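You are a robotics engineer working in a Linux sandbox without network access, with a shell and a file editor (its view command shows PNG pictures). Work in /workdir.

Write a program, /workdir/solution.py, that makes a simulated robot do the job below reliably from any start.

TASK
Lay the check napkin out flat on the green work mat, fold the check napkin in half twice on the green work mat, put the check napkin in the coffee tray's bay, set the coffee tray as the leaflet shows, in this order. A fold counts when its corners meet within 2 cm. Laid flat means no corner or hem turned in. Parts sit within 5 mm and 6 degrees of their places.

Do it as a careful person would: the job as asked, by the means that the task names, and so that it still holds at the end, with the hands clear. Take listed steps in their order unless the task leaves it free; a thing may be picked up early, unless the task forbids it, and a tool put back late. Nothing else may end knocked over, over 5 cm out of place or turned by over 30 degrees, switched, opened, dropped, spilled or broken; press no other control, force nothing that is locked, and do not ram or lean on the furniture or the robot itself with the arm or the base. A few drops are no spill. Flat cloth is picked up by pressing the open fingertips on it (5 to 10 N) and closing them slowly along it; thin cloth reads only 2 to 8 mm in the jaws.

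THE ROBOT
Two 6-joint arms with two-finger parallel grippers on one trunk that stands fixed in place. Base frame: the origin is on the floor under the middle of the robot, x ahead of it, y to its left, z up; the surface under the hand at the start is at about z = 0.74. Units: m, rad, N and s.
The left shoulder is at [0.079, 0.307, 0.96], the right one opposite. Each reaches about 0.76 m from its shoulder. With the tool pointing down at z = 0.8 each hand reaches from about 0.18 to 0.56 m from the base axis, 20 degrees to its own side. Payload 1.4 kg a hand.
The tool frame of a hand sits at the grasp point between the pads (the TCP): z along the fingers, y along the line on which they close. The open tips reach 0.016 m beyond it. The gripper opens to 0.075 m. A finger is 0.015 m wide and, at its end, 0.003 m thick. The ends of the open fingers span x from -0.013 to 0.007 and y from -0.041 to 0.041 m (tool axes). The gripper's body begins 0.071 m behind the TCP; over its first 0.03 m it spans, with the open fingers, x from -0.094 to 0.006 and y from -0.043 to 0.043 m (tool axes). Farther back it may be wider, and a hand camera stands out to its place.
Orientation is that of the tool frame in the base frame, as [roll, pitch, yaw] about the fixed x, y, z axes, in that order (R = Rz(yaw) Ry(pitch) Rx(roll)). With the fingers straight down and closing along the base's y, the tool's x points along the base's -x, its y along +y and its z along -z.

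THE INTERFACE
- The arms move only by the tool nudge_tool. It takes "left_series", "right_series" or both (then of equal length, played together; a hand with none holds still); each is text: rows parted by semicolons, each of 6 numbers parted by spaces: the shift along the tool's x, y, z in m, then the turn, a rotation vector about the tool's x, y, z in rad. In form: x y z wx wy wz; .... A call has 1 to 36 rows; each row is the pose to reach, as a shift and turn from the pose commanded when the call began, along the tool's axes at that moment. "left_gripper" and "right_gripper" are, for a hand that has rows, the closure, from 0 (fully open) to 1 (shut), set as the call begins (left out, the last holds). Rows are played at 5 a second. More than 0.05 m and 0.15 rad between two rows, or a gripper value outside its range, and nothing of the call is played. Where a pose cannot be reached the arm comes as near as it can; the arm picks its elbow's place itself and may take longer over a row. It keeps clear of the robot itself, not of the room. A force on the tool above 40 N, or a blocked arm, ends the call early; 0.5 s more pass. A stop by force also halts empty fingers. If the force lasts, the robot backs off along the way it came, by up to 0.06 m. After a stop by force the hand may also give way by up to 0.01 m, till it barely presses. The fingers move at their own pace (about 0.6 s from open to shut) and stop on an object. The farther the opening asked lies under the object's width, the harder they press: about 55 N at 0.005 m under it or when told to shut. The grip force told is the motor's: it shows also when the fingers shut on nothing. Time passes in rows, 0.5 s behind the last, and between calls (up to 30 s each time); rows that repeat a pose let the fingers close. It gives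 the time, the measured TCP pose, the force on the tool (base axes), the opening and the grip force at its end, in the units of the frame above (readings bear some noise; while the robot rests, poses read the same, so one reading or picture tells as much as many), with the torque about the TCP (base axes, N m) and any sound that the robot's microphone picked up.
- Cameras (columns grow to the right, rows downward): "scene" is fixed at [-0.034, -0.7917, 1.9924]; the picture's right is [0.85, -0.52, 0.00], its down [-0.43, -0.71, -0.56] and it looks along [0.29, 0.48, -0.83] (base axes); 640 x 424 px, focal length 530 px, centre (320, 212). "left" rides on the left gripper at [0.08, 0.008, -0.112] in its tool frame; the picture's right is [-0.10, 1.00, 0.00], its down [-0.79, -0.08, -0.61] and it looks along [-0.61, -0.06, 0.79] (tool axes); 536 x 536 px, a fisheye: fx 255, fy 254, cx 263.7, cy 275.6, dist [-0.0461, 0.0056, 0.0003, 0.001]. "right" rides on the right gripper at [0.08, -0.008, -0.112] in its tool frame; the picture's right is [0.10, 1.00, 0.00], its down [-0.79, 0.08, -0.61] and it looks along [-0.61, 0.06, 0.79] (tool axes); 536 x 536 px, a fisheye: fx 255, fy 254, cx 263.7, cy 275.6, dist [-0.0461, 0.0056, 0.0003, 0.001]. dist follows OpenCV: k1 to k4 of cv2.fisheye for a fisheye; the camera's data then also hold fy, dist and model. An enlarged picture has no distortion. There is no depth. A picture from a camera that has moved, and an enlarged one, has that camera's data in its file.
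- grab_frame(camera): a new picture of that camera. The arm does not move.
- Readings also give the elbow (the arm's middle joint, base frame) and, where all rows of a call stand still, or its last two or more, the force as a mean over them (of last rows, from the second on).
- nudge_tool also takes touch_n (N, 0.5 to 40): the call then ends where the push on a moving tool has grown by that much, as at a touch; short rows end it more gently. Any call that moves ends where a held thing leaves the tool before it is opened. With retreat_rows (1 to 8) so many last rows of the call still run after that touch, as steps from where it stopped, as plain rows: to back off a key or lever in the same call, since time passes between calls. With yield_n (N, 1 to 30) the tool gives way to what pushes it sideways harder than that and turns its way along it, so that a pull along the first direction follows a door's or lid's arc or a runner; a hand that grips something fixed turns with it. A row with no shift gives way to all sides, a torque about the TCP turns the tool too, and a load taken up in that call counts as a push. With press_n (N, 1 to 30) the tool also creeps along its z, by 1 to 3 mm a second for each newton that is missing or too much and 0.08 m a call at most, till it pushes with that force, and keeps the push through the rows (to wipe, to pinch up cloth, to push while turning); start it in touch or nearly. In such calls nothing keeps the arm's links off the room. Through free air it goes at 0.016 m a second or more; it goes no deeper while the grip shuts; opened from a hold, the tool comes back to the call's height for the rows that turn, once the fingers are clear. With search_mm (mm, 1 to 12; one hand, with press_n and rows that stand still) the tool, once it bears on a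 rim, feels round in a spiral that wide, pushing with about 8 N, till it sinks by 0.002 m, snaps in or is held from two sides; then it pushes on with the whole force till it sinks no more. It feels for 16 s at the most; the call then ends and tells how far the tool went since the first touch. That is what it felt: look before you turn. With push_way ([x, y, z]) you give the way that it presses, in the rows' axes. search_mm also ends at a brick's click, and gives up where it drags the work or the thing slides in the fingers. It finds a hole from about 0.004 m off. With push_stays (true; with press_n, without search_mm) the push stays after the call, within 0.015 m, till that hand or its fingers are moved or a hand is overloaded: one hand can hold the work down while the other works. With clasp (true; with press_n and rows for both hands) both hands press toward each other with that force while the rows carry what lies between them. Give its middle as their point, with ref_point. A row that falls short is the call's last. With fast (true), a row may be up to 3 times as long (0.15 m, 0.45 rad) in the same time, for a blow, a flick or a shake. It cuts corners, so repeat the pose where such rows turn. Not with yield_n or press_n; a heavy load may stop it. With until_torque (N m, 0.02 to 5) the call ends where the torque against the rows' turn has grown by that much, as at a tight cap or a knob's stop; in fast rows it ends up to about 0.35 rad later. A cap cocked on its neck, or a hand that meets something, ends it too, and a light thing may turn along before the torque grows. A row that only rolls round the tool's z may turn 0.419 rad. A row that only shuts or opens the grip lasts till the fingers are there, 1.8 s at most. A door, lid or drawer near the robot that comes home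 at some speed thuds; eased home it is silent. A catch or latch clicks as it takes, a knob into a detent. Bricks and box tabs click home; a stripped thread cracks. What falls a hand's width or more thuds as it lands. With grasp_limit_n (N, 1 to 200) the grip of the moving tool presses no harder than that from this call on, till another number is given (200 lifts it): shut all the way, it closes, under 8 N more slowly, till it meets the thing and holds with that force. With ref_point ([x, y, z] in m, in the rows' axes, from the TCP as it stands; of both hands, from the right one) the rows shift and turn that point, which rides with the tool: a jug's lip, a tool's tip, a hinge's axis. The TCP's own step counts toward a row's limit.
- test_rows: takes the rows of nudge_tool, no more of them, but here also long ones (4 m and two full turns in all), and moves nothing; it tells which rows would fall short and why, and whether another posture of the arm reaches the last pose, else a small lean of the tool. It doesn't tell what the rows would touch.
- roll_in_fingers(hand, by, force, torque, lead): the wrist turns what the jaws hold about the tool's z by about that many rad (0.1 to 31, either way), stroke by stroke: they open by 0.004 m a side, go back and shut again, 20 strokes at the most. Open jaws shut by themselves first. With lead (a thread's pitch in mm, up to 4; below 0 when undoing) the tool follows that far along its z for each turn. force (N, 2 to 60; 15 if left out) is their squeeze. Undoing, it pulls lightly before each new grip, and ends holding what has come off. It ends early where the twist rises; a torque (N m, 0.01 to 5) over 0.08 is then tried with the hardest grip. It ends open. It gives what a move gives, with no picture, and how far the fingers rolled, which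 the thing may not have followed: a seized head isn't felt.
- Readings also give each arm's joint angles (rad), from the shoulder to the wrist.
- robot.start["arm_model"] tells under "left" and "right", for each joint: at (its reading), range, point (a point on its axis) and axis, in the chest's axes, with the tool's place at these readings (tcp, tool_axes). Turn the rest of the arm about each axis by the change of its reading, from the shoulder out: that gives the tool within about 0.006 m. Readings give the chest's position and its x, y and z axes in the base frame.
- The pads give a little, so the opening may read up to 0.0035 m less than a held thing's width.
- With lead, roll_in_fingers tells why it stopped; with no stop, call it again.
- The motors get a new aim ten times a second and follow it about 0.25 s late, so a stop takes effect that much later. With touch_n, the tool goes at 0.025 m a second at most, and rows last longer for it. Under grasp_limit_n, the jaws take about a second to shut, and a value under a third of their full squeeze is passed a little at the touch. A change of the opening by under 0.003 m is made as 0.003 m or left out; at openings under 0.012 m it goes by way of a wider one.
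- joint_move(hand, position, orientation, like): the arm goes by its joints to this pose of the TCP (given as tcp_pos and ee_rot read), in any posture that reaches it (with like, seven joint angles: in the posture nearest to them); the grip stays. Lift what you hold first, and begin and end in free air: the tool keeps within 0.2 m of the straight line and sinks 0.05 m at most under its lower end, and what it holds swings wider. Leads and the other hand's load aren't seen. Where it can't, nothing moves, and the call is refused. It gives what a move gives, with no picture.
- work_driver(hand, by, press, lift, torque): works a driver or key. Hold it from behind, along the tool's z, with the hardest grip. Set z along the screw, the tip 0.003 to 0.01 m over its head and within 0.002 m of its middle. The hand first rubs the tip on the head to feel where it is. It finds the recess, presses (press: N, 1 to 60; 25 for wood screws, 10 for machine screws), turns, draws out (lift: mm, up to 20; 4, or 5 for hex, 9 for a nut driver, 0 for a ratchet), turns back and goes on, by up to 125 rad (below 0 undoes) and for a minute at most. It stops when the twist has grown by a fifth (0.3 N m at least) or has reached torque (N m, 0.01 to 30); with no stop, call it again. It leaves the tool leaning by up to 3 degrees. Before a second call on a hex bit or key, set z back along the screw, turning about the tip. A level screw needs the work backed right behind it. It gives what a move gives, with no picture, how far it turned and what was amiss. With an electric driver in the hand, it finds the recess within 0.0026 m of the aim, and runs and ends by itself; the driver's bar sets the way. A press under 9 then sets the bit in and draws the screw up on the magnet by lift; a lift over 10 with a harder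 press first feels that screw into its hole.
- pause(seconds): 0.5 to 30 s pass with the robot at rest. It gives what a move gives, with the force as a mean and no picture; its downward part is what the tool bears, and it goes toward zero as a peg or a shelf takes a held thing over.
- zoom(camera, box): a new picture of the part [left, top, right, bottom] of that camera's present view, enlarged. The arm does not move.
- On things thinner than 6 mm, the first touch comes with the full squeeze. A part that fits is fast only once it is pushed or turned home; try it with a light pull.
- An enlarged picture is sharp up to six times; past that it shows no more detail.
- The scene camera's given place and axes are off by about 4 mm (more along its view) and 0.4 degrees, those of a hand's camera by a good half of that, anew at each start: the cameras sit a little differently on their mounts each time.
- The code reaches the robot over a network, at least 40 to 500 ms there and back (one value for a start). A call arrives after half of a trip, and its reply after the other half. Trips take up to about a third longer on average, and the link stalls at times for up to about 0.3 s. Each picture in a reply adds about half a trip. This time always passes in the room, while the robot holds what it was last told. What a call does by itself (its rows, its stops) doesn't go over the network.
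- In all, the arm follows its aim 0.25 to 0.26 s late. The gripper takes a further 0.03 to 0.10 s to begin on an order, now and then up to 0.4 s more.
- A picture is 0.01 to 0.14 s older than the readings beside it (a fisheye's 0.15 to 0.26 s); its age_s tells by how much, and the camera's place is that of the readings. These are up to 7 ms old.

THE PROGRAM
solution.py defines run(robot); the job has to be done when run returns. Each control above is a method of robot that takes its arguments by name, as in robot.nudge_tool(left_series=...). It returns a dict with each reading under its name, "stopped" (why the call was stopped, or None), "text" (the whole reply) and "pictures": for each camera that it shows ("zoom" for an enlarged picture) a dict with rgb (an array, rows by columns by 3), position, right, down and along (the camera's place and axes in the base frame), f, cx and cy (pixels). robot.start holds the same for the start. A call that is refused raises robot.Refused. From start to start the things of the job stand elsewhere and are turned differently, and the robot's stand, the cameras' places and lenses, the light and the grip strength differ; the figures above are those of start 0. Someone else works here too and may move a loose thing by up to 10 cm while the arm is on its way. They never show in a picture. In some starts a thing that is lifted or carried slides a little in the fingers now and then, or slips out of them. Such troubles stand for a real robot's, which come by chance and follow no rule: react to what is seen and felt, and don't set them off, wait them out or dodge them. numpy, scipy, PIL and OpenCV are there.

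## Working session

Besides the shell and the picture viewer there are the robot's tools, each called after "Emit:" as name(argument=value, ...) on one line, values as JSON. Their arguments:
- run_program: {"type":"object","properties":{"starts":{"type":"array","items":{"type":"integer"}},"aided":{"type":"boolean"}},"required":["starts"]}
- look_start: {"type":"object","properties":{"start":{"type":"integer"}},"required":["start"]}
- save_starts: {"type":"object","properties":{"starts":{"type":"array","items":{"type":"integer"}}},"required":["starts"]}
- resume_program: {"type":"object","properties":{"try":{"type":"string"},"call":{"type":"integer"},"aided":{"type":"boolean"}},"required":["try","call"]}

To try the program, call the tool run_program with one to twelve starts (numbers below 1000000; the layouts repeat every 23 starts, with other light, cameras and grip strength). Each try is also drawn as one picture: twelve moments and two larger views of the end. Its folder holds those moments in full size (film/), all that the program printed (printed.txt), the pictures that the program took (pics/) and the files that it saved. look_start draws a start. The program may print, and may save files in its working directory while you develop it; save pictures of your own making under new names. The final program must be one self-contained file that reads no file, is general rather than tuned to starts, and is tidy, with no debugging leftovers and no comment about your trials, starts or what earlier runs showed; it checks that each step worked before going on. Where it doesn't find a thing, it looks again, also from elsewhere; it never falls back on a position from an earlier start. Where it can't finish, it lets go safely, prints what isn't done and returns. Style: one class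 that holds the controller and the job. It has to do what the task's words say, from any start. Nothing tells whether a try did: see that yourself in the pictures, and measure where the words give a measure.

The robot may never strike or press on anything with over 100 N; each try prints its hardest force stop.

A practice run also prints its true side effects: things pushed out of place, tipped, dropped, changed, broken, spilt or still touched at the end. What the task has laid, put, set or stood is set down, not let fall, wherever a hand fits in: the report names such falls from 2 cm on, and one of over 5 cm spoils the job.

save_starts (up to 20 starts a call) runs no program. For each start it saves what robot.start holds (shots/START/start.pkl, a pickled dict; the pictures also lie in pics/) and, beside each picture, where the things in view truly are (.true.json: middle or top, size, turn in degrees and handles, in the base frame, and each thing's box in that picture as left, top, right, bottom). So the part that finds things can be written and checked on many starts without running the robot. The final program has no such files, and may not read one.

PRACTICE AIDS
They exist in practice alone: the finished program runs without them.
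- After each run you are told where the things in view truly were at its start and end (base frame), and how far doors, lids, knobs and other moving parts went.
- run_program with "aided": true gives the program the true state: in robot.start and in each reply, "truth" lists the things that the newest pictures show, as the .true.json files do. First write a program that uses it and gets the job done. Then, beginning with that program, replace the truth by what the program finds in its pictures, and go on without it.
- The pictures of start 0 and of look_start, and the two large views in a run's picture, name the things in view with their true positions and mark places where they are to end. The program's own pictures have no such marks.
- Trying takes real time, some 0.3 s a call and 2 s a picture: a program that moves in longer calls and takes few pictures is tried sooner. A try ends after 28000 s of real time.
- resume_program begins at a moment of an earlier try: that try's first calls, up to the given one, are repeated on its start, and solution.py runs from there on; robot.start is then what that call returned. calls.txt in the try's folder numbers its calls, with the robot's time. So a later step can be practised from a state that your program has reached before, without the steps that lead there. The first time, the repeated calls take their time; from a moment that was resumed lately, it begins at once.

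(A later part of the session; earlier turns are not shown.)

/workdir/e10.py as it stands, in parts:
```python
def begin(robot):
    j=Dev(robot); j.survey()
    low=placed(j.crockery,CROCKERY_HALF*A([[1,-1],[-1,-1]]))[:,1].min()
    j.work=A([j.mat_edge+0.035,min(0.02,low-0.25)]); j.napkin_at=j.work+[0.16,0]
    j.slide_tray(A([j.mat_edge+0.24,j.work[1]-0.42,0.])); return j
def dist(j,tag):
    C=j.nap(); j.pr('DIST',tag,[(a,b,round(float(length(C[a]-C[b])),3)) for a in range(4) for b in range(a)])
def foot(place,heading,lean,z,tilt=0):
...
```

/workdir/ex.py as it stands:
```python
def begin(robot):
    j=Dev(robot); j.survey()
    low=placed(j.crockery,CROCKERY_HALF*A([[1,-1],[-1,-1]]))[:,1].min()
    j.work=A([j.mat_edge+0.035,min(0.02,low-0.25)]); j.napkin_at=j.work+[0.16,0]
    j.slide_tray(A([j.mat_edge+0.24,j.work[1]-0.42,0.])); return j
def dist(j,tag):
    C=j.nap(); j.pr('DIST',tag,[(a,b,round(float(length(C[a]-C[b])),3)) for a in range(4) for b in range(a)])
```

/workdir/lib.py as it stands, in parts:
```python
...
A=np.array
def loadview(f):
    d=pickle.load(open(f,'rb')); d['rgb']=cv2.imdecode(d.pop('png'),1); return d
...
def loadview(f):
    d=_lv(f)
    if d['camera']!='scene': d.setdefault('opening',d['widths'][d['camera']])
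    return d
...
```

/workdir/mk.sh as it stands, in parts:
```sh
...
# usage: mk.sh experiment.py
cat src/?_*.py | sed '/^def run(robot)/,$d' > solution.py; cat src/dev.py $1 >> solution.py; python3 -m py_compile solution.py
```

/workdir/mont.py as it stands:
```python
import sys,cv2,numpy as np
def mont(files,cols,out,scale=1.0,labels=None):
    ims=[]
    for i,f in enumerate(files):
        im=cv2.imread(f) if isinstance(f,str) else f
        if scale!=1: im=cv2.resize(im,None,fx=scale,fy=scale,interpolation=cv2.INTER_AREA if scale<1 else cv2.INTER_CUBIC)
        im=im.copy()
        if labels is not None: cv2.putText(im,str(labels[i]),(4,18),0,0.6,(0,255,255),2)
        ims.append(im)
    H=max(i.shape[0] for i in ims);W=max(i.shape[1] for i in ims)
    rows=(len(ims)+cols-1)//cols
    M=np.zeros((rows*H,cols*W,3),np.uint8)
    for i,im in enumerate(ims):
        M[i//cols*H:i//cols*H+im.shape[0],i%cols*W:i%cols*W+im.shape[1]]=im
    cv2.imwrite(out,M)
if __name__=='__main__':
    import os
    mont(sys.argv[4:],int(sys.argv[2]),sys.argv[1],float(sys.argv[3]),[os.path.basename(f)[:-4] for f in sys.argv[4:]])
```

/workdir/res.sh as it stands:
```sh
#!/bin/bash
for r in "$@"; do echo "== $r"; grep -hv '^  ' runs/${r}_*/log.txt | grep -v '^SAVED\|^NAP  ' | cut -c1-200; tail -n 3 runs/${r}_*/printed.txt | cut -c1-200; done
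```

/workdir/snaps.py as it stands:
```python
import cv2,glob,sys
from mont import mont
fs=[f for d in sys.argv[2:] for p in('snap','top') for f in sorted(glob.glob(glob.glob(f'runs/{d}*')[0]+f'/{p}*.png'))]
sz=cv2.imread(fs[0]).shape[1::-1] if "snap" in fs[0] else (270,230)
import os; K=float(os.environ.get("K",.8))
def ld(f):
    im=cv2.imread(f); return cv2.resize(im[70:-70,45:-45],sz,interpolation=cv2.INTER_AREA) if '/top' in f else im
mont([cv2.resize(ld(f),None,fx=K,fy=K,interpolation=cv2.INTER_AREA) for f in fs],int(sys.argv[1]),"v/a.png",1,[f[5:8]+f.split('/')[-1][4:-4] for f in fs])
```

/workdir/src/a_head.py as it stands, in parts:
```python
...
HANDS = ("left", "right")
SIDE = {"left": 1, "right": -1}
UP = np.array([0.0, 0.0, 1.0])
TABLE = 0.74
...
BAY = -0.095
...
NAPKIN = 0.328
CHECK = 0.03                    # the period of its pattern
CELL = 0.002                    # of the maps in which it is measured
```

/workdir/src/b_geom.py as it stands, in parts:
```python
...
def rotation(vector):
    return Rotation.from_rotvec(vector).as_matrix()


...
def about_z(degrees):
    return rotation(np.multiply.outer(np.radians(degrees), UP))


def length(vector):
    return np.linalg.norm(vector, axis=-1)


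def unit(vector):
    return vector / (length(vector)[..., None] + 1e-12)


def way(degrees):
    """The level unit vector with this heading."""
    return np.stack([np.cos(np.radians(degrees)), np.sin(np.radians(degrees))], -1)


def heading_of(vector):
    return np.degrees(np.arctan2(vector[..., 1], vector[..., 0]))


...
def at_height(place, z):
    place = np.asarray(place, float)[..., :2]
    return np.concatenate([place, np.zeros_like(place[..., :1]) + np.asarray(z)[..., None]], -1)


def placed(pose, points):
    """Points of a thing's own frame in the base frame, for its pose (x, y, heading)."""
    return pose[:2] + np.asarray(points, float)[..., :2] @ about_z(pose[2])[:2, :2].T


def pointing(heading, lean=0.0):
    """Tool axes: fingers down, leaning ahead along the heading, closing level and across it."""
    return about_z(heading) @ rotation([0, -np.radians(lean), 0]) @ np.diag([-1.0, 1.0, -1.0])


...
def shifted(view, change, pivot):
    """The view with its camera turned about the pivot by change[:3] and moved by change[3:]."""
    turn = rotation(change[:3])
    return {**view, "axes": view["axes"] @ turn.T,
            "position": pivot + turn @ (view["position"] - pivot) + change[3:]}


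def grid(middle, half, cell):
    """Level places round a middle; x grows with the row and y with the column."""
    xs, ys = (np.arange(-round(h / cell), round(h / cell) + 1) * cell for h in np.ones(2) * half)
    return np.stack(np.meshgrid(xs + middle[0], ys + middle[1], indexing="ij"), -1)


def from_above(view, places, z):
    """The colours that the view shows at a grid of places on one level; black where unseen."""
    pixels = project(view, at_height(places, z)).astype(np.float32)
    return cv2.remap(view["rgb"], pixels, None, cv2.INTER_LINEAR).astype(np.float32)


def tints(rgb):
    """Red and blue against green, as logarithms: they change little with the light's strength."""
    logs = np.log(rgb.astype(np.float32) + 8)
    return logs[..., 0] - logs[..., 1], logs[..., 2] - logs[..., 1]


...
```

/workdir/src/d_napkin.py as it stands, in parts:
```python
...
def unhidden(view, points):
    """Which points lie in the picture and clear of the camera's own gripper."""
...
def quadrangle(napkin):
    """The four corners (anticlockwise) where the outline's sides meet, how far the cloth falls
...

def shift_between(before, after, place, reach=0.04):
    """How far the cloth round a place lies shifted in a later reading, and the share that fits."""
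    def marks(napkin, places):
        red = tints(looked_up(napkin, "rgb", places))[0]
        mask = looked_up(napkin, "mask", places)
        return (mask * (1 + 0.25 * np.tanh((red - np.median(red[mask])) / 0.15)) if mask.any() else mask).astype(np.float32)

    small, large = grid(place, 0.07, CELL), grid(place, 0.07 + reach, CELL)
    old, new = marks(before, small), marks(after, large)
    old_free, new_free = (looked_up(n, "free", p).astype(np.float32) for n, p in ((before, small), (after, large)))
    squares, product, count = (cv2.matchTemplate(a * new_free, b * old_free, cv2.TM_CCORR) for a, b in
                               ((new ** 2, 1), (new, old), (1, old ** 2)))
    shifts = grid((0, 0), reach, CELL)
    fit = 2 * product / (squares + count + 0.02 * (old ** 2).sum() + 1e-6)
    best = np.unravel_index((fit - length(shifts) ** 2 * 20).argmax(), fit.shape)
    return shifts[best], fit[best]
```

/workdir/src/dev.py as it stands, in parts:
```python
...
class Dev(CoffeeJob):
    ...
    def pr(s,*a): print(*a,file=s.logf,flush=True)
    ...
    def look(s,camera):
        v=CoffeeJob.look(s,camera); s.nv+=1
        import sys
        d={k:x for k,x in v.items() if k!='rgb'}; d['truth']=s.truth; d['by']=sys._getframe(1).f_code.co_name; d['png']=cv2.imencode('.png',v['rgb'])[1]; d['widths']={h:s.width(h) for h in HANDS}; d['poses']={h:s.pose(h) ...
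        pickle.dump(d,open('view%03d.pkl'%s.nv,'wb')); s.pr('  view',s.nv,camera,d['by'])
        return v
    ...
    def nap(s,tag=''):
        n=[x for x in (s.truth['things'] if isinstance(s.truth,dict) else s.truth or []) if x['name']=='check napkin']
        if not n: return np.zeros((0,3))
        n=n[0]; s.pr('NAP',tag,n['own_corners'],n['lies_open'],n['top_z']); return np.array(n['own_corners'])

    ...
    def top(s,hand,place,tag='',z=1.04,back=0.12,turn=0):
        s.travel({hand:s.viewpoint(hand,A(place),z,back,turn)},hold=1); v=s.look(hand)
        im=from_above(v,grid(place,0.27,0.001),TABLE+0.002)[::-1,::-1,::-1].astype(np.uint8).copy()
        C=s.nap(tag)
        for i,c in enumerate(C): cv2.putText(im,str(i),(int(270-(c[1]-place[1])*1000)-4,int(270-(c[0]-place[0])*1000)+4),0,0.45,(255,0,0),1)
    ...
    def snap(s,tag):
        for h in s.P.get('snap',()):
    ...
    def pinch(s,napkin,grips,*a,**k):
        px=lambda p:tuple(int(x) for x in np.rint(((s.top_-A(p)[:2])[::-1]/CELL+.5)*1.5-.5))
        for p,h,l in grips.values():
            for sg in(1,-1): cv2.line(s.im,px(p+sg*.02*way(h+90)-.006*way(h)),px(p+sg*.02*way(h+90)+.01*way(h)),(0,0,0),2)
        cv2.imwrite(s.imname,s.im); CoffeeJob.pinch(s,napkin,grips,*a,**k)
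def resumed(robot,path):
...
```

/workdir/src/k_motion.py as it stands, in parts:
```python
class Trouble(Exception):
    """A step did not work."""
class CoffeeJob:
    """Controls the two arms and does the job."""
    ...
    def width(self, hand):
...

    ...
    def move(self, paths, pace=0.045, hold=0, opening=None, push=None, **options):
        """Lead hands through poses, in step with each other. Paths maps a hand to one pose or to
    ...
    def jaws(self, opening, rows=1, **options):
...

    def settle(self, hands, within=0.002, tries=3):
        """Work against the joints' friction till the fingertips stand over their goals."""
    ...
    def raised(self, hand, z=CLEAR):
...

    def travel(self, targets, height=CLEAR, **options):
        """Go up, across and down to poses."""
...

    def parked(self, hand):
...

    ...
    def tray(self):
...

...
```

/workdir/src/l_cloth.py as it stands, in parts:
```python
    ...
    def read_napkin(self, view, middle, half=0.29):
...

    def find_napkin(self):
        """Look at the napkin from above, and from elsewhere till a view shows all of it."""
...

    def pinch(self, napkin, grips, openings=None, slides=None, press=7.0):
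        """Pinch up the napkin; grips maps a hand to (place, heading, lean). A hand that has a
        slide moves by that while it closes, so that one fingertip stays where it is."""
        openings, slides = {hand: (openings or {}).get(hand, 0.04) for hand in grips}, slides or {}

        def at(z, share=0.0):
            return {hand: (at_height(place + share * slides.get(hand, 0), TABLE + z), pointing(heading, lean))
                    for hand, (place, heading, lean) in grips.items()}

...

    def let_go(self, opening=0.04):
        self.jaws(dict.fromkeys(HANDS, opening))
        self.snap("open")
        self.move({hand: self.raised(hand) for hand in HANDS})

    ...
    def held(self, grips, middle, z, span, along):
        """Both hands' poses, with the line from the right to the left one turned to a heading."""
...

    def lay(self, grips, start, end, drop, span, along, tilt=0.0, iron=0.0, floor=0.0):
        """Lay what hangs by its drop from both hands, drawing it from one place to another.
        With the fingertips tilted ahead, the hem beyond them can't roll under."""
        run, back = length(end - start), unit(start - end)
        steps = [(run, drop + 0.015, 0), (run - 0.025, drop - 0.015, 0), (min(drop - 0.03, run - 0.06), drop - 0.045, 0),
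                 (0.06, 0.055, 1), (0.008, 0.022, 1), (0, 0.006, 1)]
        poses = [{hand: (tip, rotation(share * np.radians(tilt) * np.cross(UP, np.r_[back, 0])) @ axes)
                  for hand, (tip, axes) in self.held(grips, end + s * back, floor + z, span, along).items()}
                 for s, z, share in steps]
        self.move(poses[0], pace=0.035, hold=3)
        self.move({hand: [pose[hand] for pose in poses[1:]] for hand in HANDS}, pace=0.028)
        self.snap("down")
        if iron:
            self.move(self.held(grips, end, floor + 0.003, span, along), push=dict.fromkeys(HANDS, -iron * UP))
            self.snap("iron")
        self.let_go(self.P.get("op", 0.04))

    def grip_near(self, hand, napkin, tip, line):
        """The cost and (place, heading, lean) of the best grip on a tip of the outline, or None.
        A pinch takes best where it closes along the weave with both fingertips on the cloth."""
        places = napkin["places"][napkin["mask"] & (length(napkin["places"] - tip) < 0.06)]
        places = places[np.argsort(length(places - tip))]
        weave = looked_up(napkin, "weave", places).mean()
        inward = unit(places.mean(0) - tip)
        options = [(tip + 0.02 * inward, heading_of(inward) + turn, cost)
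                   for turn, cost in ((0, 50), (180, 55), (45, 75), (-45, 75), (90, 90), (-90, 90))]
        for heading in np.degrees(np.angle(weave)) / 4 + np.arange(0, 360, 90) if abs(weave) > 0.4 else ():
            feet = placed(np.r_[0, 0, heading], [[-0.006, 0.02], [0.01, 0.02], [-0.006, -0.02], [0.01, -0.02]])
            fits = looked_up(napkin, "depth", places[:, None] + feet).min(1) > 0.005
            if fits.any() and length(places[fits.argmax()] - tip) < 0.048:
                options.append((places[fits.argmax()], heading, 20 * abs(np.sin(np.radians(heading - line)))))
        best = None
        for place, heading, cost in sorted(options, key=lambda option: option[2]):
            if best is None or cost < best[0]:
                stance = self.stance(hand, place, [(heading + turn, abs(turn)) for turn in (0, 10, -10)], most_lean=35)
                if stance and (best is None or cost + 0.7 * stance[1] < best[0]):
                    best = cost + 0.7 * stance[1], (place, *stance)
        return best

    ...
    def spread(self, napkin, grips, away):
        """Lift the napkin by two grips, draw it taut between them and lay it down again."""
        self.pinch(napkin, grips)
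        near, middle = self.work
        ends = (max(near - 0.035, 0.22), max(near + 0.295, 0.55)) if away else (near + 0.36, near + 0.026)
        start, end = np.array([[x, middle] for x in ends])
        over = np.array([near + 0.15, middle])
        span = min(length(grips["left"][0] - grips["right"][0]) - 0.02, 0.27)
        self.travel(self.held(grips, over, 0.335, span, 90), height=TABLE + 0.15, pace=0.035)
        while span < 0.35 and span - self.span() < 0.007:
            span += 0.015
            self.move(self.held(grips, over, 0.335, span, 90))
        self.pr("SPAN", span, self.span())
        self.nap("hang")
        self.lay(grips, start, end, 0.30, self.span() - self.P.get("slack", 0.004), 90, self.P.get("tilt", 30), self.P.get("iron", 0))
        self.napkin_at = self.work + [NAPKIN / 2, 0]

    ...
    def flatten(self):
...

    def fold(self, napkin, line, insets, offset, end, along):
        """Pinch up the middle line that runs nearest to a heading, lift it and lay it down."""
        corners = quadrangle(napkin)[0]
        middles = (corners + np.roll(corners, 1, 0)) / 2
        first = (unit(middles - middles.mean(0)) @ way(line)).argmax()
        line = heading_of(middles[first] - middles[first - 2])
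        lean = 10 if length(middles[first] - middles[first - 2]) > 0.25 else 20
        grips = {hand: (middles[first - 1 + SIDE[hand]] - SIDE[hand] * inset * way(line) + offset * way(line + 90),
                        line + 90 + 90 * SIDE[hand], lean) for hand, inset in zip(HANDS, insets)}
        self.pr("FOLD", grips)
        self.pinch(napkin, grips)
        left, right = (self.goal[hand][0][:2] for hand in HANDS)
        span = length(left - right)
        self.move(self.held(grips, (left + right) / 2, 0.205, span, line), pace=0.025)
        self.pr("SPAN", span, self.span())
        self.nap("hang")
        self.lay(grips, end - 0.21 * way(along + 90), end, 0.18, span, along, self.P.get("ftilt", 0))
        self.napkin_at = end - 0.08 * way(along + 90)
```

View /workdir/v/a.png

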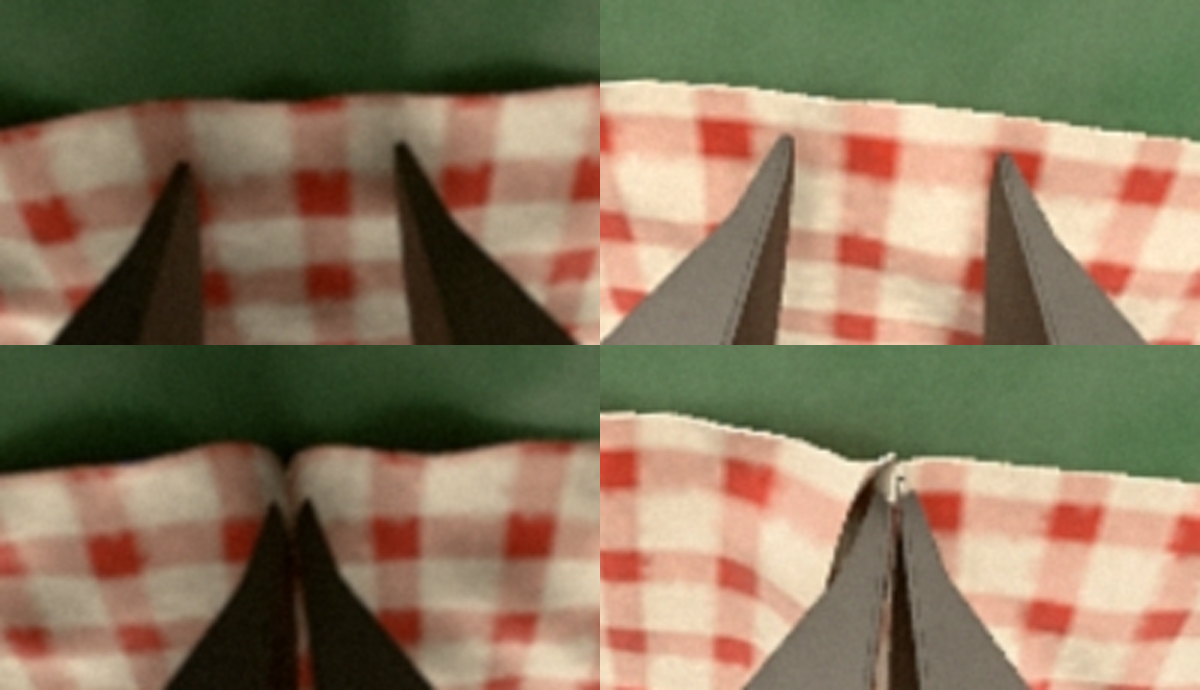

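```bash
cd /workdir && cat > t22.py <<'E'
from lib import *
import sys
from scipy.ndimage import maximum_filter
def checks(v,mid,half=.12):
    P=grid(mid,half,.001); rgb=from_above(v,P,TABLE+.001); free=unhidden(v,at_height(P,TABLE))
    red=cv2.GaussianBlur(tints(rgb)[0],(0,0),3.5); ok=cv2.erode((free&(red>.02)).astype(np.uint8),np.ones((21,21),np.uint8),borderValue=0)>0
    pk=np.argwhere((red==maximum_filter(red,21))&ok&(red>.6*np.percentile(red[ok],99)))
    out=[]
    for i,j in pk:
        d=[.5*(red[i-2,j]-red[i+2,j])/(red[i-2,j]-2*red[i,j]+red[i+2,j])*2,.5*(red[i,j-2]-red[i,j+2])/(red[i,j-2]-2*red[i,j]+red[i,j+2])*2]
        out.append(P[i,j]+.001*A(d))
    return A(out)
def onplane(v,v2,pts):
    rays=(at_height(pts,TABLE+.001)-v['position'])@v['axes'].T@v2['axes']
    return (v2['position']+rays*((TABLE+.001-v2['position'][2])/rays[:,2:]))[:,:2]
for a in sys.argv[1:]:
    r,k=a.split(':'); v=loadview(glob.glob(f'runs/{r}*/view{int(k):03d}.pkl')[0]); tip,R=v['hand']
    mid=tip[:2] if tip[2]<.9 else A([.45,.017]); pts=checks(v,mid,.14 if tip[2]<.9 else .19)
    d=pts[:,None]-pts; d=d[(length(d)>.02)&(length(d)<.036)]; th=np.angle(np.exp(4j*np.radians(heading_of(d))).mean())/4; B=about_z(np.degrees(th))[:2,:2]; per=np.median(length(d))
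    o=pts[length(pts-pts.mean(0)).argmin()]; ij=np.rint((pts-o)@B/per)
    def f(x): return (onplane(v,shifted(v,np.r_[x[:2],0,0,0,0],tip),pts)-(x[2:4]+ij@x[4:].reshape(2,2))).ravel()*1000
    s=least_squares(f,np.r_[0,0,o,(B.T*per).ravel()],loss='cauchy',f_scale=.5); x=s.x; M=x[4:].reshape(2,2); cov=np.linalg.inv(s.jac.T@s.jac)*np.median(abs(s.fun))**2*2
    Rt=rotation(np.r_[x[:2],0])@R
    print(a,v['camera'],len(pts),'tilt fix deg',np.degrees(x[:2]).round(2),'+-',np.degrees(np.sqrt(np.diag(cov)[:2])).round(2),'period',length(M).round(4),'skew',round(float(heading_of(M[1])-heading_of(M[0])-90),2),'res',np.median(abs(s.fun)).round(2),'y-axis slope',np.degrees(Rt[2,1]).round(2),'believed',np.degrees(R[2,1]).round(2))
E
python3 t22.py 054:20 054:21 054:22 055:21 055:22 025:20 025:21 025:22
```

```text
054:20 right 117 tilt fix deg [-0.42  0.3 ] +- [0.28 0.33] period [0.0292 0.0295] skew 2.06 res 0.48 y-axis slope 0.01 believed 0.15
054:21 left 29 tilt fix deg [-0.86  0.76] +- [0.38 0.22] period [0.0296 0.0292] skew 0.24 res 0.29 y-axis slope -0.9 believed -0.16
054:22 right 34 tilt fix deg [0.29 0.23] +- [0.3  0.16] period [0.0296 0.0296] skew 1.86 res 0.25 y-axis slope 0.37 believed 0.13
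055:21 left 29 tilt fix deg [-0.88  0.75] +- [0.36 0.19] period [0.0297 0.0292] skew 0.27 res 0.27 y-axis slope -0.78 believed -0.05
055:22 right 34 tilt fix deg [0.33 0.28] +- [0.3  0.17] period [0.0296 0.0296] skew 1.86 res 0.26 y-axis slope 0.31 believed 0.02
025:20 right 117 tilt fix deg [-0.41  0.22] +- [0.25 0.3 ] period [0.0293 0.0296] skew 2.02 res 0.47 y-axis slope -0.03 believed 0.15
025:21 left 29 tilt fix deg [-0.82  0.73] +- [0.39 0.22] period [0.0296 0.0292] skew 0.24 res 0.3 y-axis slope -0.88 believed -0.17
025:22 right 34 tilt fix deg [0.3  0.27] +- [0.26 0.15] period [0.0296 0.0295] skew 1.84 res 0.24 y-axis slope 0.36 believed 0.08
```

```bash
cd /workdir
python3 - <<'E'
s=open('src/b_geom.py').read()
s=s.replace('''def pointing(heading, lean=0.0):
    """Tool axes: fingers down, leaning ahead along the heading, closing level and across it."""
    return about_z(heading) @ rotation([0, -np.radians(lean), 0]) @ np.diag([-1.0, 1.0, -1.0])
''','''def pointing(heading, lean=0.0, tilt=0.0):
    """Tool axes: fingers down and closing across the heading; the tips lean ahead and tilt left."""
    return (about_z(heading) @ rotation([np.radians(tilt), 0, 0]) @ rotation([0, -np.radians(lean), 0])
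            @ np.diag([-1.0, 1.0, -1.0]))


def standing(place, z, heading, lean=0.0, tilt=0.0):
    """The pose in which the lowest edge of the fingertips stands z above the table at a place."""
    axes = pointing(heading, lean, tilt)
    return at_height(place, TABLE + z) - 0.005 * min(1, lean / 10) * axes[:, 0], axes
''')
open('src/b_geom.py','w').write(s)
s=open('src/l_cloth.py').read()
a=s.index('    def pinch('); b=s.index('    def let_go(')
s=s[:a]+'''    def pinch(self, napkin, grips, opening=0.04, slide=None):
        """Pinch up the napkin; grips maps a hand to (place, heading, lean[, tilt]). With a slide
        the hand moves by that while it closes, so that one fingertip stays where it is.
        Gives the grips as corrected by a close look."""
        def at(z, share=0.0):
            return {hand: standing(place + (0 if slide is None else share * slide), z, *stance)
                    for hand, (place, *stance) in grips.items()}

        self.travel(at(0.085), opening=dict.fromkeys(grips, opening), hold=1)
        for hand, (place, *stance) in grips.items():
            closer = self.read_napkin(self.look(hand), place, 0.13)
            shift, fit = shift_between(napkin, closer, place) if closer else (np.zeros(2), 0)
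            self.pr("SHIFT", hand, shift, fit)
            if fit < 0.7 or length(shift) > 0.03:
                raise Trouble("the napkin has moved")
            grips = {**grips, hand: (place + shift, *stance)}
        self.move(at(0.022), pace=0.03)
        self.settle(grips, within=0.002, tries=2)
        pressing = dict.fromkeys(grips, -self.P.get("press", 7) * UP)
        self.move(at(0.002), pace=0.015, push=pressing)
        self.snap("press")
        for share in () if slide is None else (0.25, 0.5, 0.75, 1):
            self.move(at(0.002, share), push=pressing, slips=True)
            self.jaws(dict.fromkeys(grips, (1 - share) * opening), grasp_limit_n=30, slips=True)
        for limit in (30, 200):
            self.jaws(dict.fromkeys(grips, 0), grasp_limit_n=limit, slips=True)
        self.snap("shut")
        self.move(at(0.012, 1), pace=0.01, slips=True)
        self.pr("W", [self.width(hand) for hand in grips])
        if not all(map(self.holds_cloth, grips)):
            self.move(at(0.004, 1), pace=0.01)
            self.let_go()
            raise Trouble("a pinch came up empty")
        return grips

    def scoop(self, napkin, edge, inward, tilt):
        """Take all layers at an edge: one fingertip holds them down while the other, set on the
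        mat beside them, pushes them up against it. Gives the place of the grip."""
        self.travel({"left": self.parked("left")})
        grip = (edge + (SCOOP / 2 - 0.005) * inward, heading_of(inward) - 90, 0, tilt)
        self.pinch(napkin, {"right": grip}, SCOOP, SCOOP / 2 * inward)
        return self.goal["right"][0][:2]

'''+s[b:]
a=s.index('    def fold(')
s=s[:a]+'''    def fold_lengthwise(self, napkin):
        """Pinch up both ends of the middle line, lift the napkin by them and lay it down double."""
        middles = side_middles(napkin)
        first = (middles @ way(90)).argmax()
        line = heading_of(middles[first] - middles[first - 2])
        grips = {hand: (middles[first - 1 + SIDE[hand]] - SIDE[hand] * self.P.get("inset", 0.012) * way(line),
                        line + 90 + 90 * SIDE[hand], 10) for hand in HANDS}
        grips = self.pinch(napkin, grips, self.P.get("fop", 0.04))
        left, right = (self.goal[hand][0][:2] for hand in HANDS)
        span = length(left - right)
        self.move(self.held(grips, (left + right) / 2, 0.205, span, line), pace=0.025)
        self.pr("SPAN", span, self.span())
        self.nap("hang")
        end = np.array([self.work[0], min(self.work[1], -0.04)])
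        self.lay(grips, end + [0.21, 0], end, 0.18, span, 90, opening=0.02)
        self.napkin_at = end + [NAPKIN / 4, 0]

    def fold_over(self, napkin):
        """Carry the right end of the doubled napkin over onto its left end and stroke it out."""
        hand = "right"
        start, end = sorted(side_middles(napkin), key=lambda middle: middle[1])[::3]
        across = unit(end - start)
        heading = heading_of(across) - 90
        grip = self.scoop(napkin, start, across, 2)
        radius = (length(end - start) - self.P.get("short", 0.0)) / 2 - (SCOOP - 0.005)
        self.move({hand: [standing(grip + radius * (1 - np.cos(angle)) * across,
                                   0.012 + self.P.get("lift", 0.95) * radius * np.sin(angle) ** self.P.get("pow", 1.1), heading)
                          for angle in np.radians([15, 35, 60, 90, 120, 145, 165, 180])]}, pace=0.02)
        self.snap("down")
        self.nap("down")
        self.jaws({hand: 0.07})
        self.snap("open")
        axes = pointing(heading, 0, self.P.get("stilt", 30))
        self.move({hand: [(at_height(grip + (2 * radius + ahead) * across, TABLE + z) + 0.035 * axes[:, 1], axes)
                          for ahead, z in ((-0.04, 0.009), (-0.02, self.P.get("sz", 0.008)), (SCOOP + 0.005, self.P.get("sz", 0.008)))]}, pace=0.015)
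        self.snap("swept")
        self.move({hand: self.raised(hand)})
        self.napkin_at = end - NAPKIN / 4 * across

    def put_in_bay(self, napkin):
        """Take the folded napkin by its last fold and draw it over the rim into the bay."""
        hand = "right"
        fold, hems = sorted(side_middles(napkin), key=lambda middle: middle[1])[::3]
        grip = self.scoop(napkin, fold, unit(hems - fold), 4)
        bay, heading = placed(self.tray, [BAY, 0]), self.tray[2]
        end = bay - (NAPKIN / 4 - SCOOP + 0.005) * way(heading + 90)
        self.move({hand: [(at_height(grip, TABLE + 0.06), self.goal[hand][1])] + [
            standing(end + back * way(heading + 90), z, heading) for back, z in ((0.19, 0.06), (0.04, 0.06), (0, 0.026))]},
            pace=0.022)
        self.jaws({hand: 0.06})
        self.move({hand: self.raised(hand)})
'''
s=s.replace("tilt=0.0, iron=0.0, floor=0.0):","tilt=0.0, opening=0.04):").replace("floor + z","z")
a=s.index("        if iron:"); b=s.index("    def grip_near")
s=s[:a]+"        self.let_go(opening)\n\n"+s[b:]
s=s.replace(', self.P.get("iron", 0))',')').replace("        self.pinch(napkin, grips)\n        near","        grips = self.pinch(napkin, grips)\n        near")
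open('src/l_cloth.py','w').write(s)
s=open('src/d_napkin.py').read()
s=s.replace('''def shift_between(''','''def side_middles(napkin):
    corners = quadrangle(napkin)[0]
    return (corners + np.roll(corners, 1, 0)) / 2


def shift_between(''')
s=s.replace('''    best = np.unravel_index((fit - length(shifts) ** 2 * 20).argmax(), fit.shape)
    return shifts[best], fit[best]''','''    merit = fit - length(shifts) ** 2 * 20
    near = np.maximum(merit - merit.max() + 0.004, 0) * (length(shifts - shifts.reshape(-1, 2)[merit.argmax()]) < 0.005)
    return np.tensordot(near, shifts, 2) / near.sum(), fit.flat[merit.argmax()]''')
open('src/d_napkin.py','w').write(s)
s=open('src/a_head.py').read()
s=s.replace("CHECK = 0.03   ","CHECK = 0.0296 ").replace("CELL = 0.002 ","SCOOP = 0.054                   # the jaws' opening that takes all layers at an edge\nCELL = 0.002 ")
open('src/a_head.py','w').write(s)
s=open('src/dev.py').read()
s=s.replace("for p,h,l in grips.values():","for p,h,*l in grips.values():").replace("cv2.imwrite(s.imname,s.im); CoffeeJob.pinch","cv2.imwrite(s.imname,s.im); return CoffeeJob.pinch")
open('src/dev.py','w').write(s)
s=open('ex.py').read()
s=s.replace("j.work=A([j.mat_edge+0.035,","j.work=A([max(j.mat_edge+0.035,0.28),").replace("A([j.mat_edge+0.24,","A([j.work[0]+0.205,")
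s=s.replace("""j.pr('DIST',tag,[(a,b,round(float(length(C[a]-C[b])),3)) for a in range(4) for b in range(a)])""","""j.pr('DIST',tag,sorted(int(round(1000*length(C[a]-C[b]))) for a in range(4) for b in range(a)))""")
open('ex.py','w').write(s)
E
cat > e.py <<'E'
def run(robot):
    j=begin(robot)
    try:
        n=j.flatten(); j.P={'snap':HANDS}; j.fold_lengthwise(n); n=j.find_napkin(); dist(j,'fold1'); j.P={'snap':('right',)}
        j.fold_over(n); n=j.find_napkin(); dist(j,'fold2'); j.P={}
        j.put_in_bay(n); j.top('right',placed(j.tray,[BAY,0]),'bay'); dist(j,'bay')
    except Trouble as t: j.pr('END',t)
E
cat ex.py e.py > e10.py; ./mk.sh e10.py
```

```text
(no output)
```

Emit:
run_program(starts=[3], aided=true)

```text
start 3: the program ran to its end; ended at 427 s after 258 calls; force stops 0; side effects: none; picture: runs/056_start3/film.png
truly, at the start (base frame, m): check napkin middle [0.425, 0.035, 0.762], its own corners [[0.462, 0.161, 0.741], [0.439, 0.046, 0.74], [0.321, -0.051, 0.747], [0.468, 0.016, 0.775]], 21% lying open; green work mat top [0.47, 0.05, 0.74], turned 0.0 degrees; coffee tray's bay top [0.346, -0.141, 0.746], turned -94.0 degrees; coffee tray middle [0.441, -0.147, 0.75], turned -94.0 degrees; blue coffee beaker middle [0.29, 0.402, 0.771], turned -78.0 degrees; blue coffee beaker middle [0.391, 0.337, 0.771], turned -78.0 degrees; cream pourer middle [0.474, 0.356, 0.778], turned -78.0 degrees; small tumbler middle [0.456, 0.439, 0.782], turned -78.0 degrees; small tumbler middle [0.557, 0.374, 0.782], turned -78.0 degrees; yellow sugar pot middle [0.373, 0.42, 0.77], turned -78.0 degrees; sugar pot lid middle [0.308, 0.319, 0.759], turned -78.0 degrees; crockery tray middle [0.423, 0.388, 0.746], turned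 -78.0 degrees
truly, at the end (base frame, m): check napkin middle [0.387, -0.395, 0.751], its own corners [[0.464, -0.32, 0.748], [0.477, -0.315, 0.747], [0.477, -0.332, 0.751], [0.454, -0.32, 0.746]], 25% lying open; green work mat top [0.47, 0.05, 0.74], turned 0.0 degrees; coffee tray's bay top [0.382, -0.41, 0.746], turned -89.0 degrees; coffee tray middle [0.477, -0.409, 0.75], turned -89.0 degrees; blue coffee beaker middle [0.29, 0.402, 0.771], turned -78.0 degrees; blue coffee beaker middle [0.391, 0.337, 0.771], turned -78.0 degrees; cream pourer middle [0.474, 0.356, 0.778], turned -78.0 degrees; small tumbler middle [0.456, 0.439, 0.782], turned -78.0 degrees; small tumbler middle [0.557, 0.374, 0.782], turned -78.0 degrees; yellow sugar pot middle [0.373, 0.42, 0.77], turned -78.0 degrees; sugar pot lid middle [0.308, 0.319, 0.759], turned -78.0 degrees; crockery tray middle [0.423, 0.388, 0.746], turned -78.0 degrees
```

```bash
cd /workdir && ./res.sh 056 | grep -v '^SIGHT\|^NAP hang' | cut -c1-170; K=0.8 python3 snaps.py 7 056
```

```text
== 056
MAT 0.21749999999999997 [ 0.43  0.39 12.  ] 0.8258196
NAP look [[0.446, 0.162, 0.741], [0.439, 0.044, 0.741], [0.334, -0.125, 0.741], [0.453, -0.01, 0.765]] 0.25 0.793
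QUAD area 0.27 [[0.342, -0.183], [0.458, -0.096], [0.499, 0.096], [0.409, 0.198]] short [0.048 0.007 0.003 0.023] stray 0.021 sides [0.387 0.145 0.197 0.135] skew 0.022
SHIFT left [-0.008 -0.014] 0.9153793
SHIFT right [-0.0019  0.    ] 0.9454211
W [0.0022, 0.0022]
SPAN 0.36122891619016256 0.3587866749618708
NAP look [[0.318, 0.212, 0.741], [0.508, 0.041, 0.746], [0.273, -0.155, 0.741], [0.447, -0.077, 0.741]] 0.49 0.766
QUAD area 0.51 [[0.274, -0.211], [0.43, -0.085], [0.514, 0.041], [0.291, 0.227]] short [0.037 0.001 0.002 0.006] stray 0.021 sides [0.438 0.201 0.151 0.29 ] skew 0.007
SHIFT left [-0.004 -0.011] 0.96005434
SHIFT right [-0.002  -0.0008] 0.9460031
W [0.0017, 0.0029]
SPAN 0.3600000000000001 0.3600328137681519
NAP look [[0.327, 0.212, 0.741], [0.516, 0.031, 0.745], [0.28, -0.142, 0.741], [0.43, -0.054, 0.741]] 0.48 0.765
QUAD area 0.50 [[0.282, -0.178], [0.423, -0.102], [0.519, 0.024], [0.3, 0.239]] short [0.01  0.003 0.003 0.016] stray 0.019 sides [0.417 0.16  0.158 0.307] skew -0.051
TROUBLE an arm fell short [('left hand out of reach, approached as far as the arm can', 'row 13 (row 13: the arm would meet the other arm; short by 0.025 m and 0.122 rad)
FAILED an arm fell short
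NAP look [[0.327, 0.212, 0.741], [0.516, 0.031, 0.745], [0.28, -0.142, 0.741], [0.43, -0.054, 0.741]] 0.48 0.765
QUAD area 0.50 [[0.283, -0.18], [0.424, -0.099], [0.517, 0.022], [0.301, 0.244]] short [0.013 0.002 0.002 0.019] stray 0.020 sides [0.424 0.163 0.153 0.31 ] skew -0.054
SHIFT left [-0.004  -0.0128] 0.9580387
SHIFT right [-0.0012  0.    ] 0.9230009
W [0.0019, 0.0029]
SPAN 0.3600000000000001 0.35102099045061647
NAP look [[0.298, 0.214, 0.744], [0.522, 0.02, 0.745], [0.286, -0.144, 0.741], [0.438, -0.042, 0.741]] 0.47 0.767
QUAD area 0.49 [[0.284, -0.181], [0.439, -0.097], [0.534, 0.029], [0.304, 0.2]] short [0.01  0.003 0.01  0.008] stray 0.029 sides [0.382 0.177 0.158 0.286] skew 0.001
SHIFT left [-0.006 -0.017] 0.92445785
SHIFT right [ 0.004 -0.002] 0.9799293
W [0.0024, 0.0019]
SPAN 0.31272987644423966 0.2967170472992019
NAP look [[0.59, 0.166, 0.757], [0.593, -0.129, 0.741], [0.292, -0.117, 0.741], [0.347, 0.046, 0.757]] 0.59 0.77
QUAD area 0.63 [[0.285, -0.114], [0.602, -0.142], [0.583, 0.151], [0.312, 0.037]] short [0.008 0.008 0.001 0.001] stray 0.036 sides [0.153 0.318 0.293 0.294] skew 0.058
SHIFT left [-0.004 -0.004] 0.9481067
SHIFT right [-0.0052  0.004 ] 0.9506215
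W [0.0019, 0.0022]
SPAN 0.3024402216343588 0.294348857243975
NAP look [[0.593, 0.152, 0.757], [0.614, -0.141, 0.741], [0.333, -0.205, 0.741], [0.287, 0.111, 0.754]] 0.83 0.768
QUAD area 0.91 [[0.325, -0.201], [0.617, -0.152], [0.581, 0.16], [0.281, 0.127]] short [0.008 0.002 0.006 0.009] stray 0.011 sides [0.331 0.297 0.313 0.301] skew 0.006
SHIFT left [-0.0014 -0.013 ] 0.9563418
SHIFT right [ 0.    -0.004] 0.980694
W [0.0019, 0.0019]
SPAN 0.31500000000000006 0.30384974567290374
NAP look [[0.601, 0.181, 0.745], [0.603, -0.146, 0.746], [0.285, -0.158, 0.741], [0.278, 0.173, 0.746]] 0.94 0.752
QUAD area 1.00 [[0.282, -0.15], [0.601, -0.15], [0.608, 0.178], [0.282, 0.185]] short [0.002 0.005 0.002 0.002] stray 0.006 sides [0.335 0.319 0.329 0.326] skew 0.001
SHIFT left [-0.0053 -0.008 ] 0.97928953
SHIFT right [ 0.0004 -0.0019] 0.9842159
W [0.0019, 0.0019]
SPAN 0.29189460987659266 0.291439610273196
NAP look [[0.434, 0.133, 0.747], [0.438, -0.196, 0.741], [0.427, -0.205, 0.743], [0.423, 0.128, 0.741]] 0.5 0.755
DIST fold1 [13, 14, 324, 329, 333, 338]
SHIFT right [-0.0008 -0.003 ] 0.98596954
W [0.0026]
NAP down [[0.432, 0.133, 0.748], [0.424, 0.047, 0.747], [0.409, 0.042, 0.748], [0.424, 0.127, 0.741]] 0.24 0.775
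NAP look [[0.433, 0.176, 0.745], [0.443, 0.158, 0.782], [0.421, 0.131, 0.774], [0.425, 0.169, 0.741]] 0.24 0.782
DIST fold2 [11, 36, 42, 46, 50, 55]
SHIFT right [-0.0026 -0.0043] 0.97979665
W [0.0036]
NAP bay [[0.464, -0.32, 0.748], [0.477, -0.315, 0.747], [0.477, -0.332, 0.751], [0.454, -0.32, 0.746]] 0.25 0.769
DIST bay [10, 14, 17, 18, 24, 26]
```

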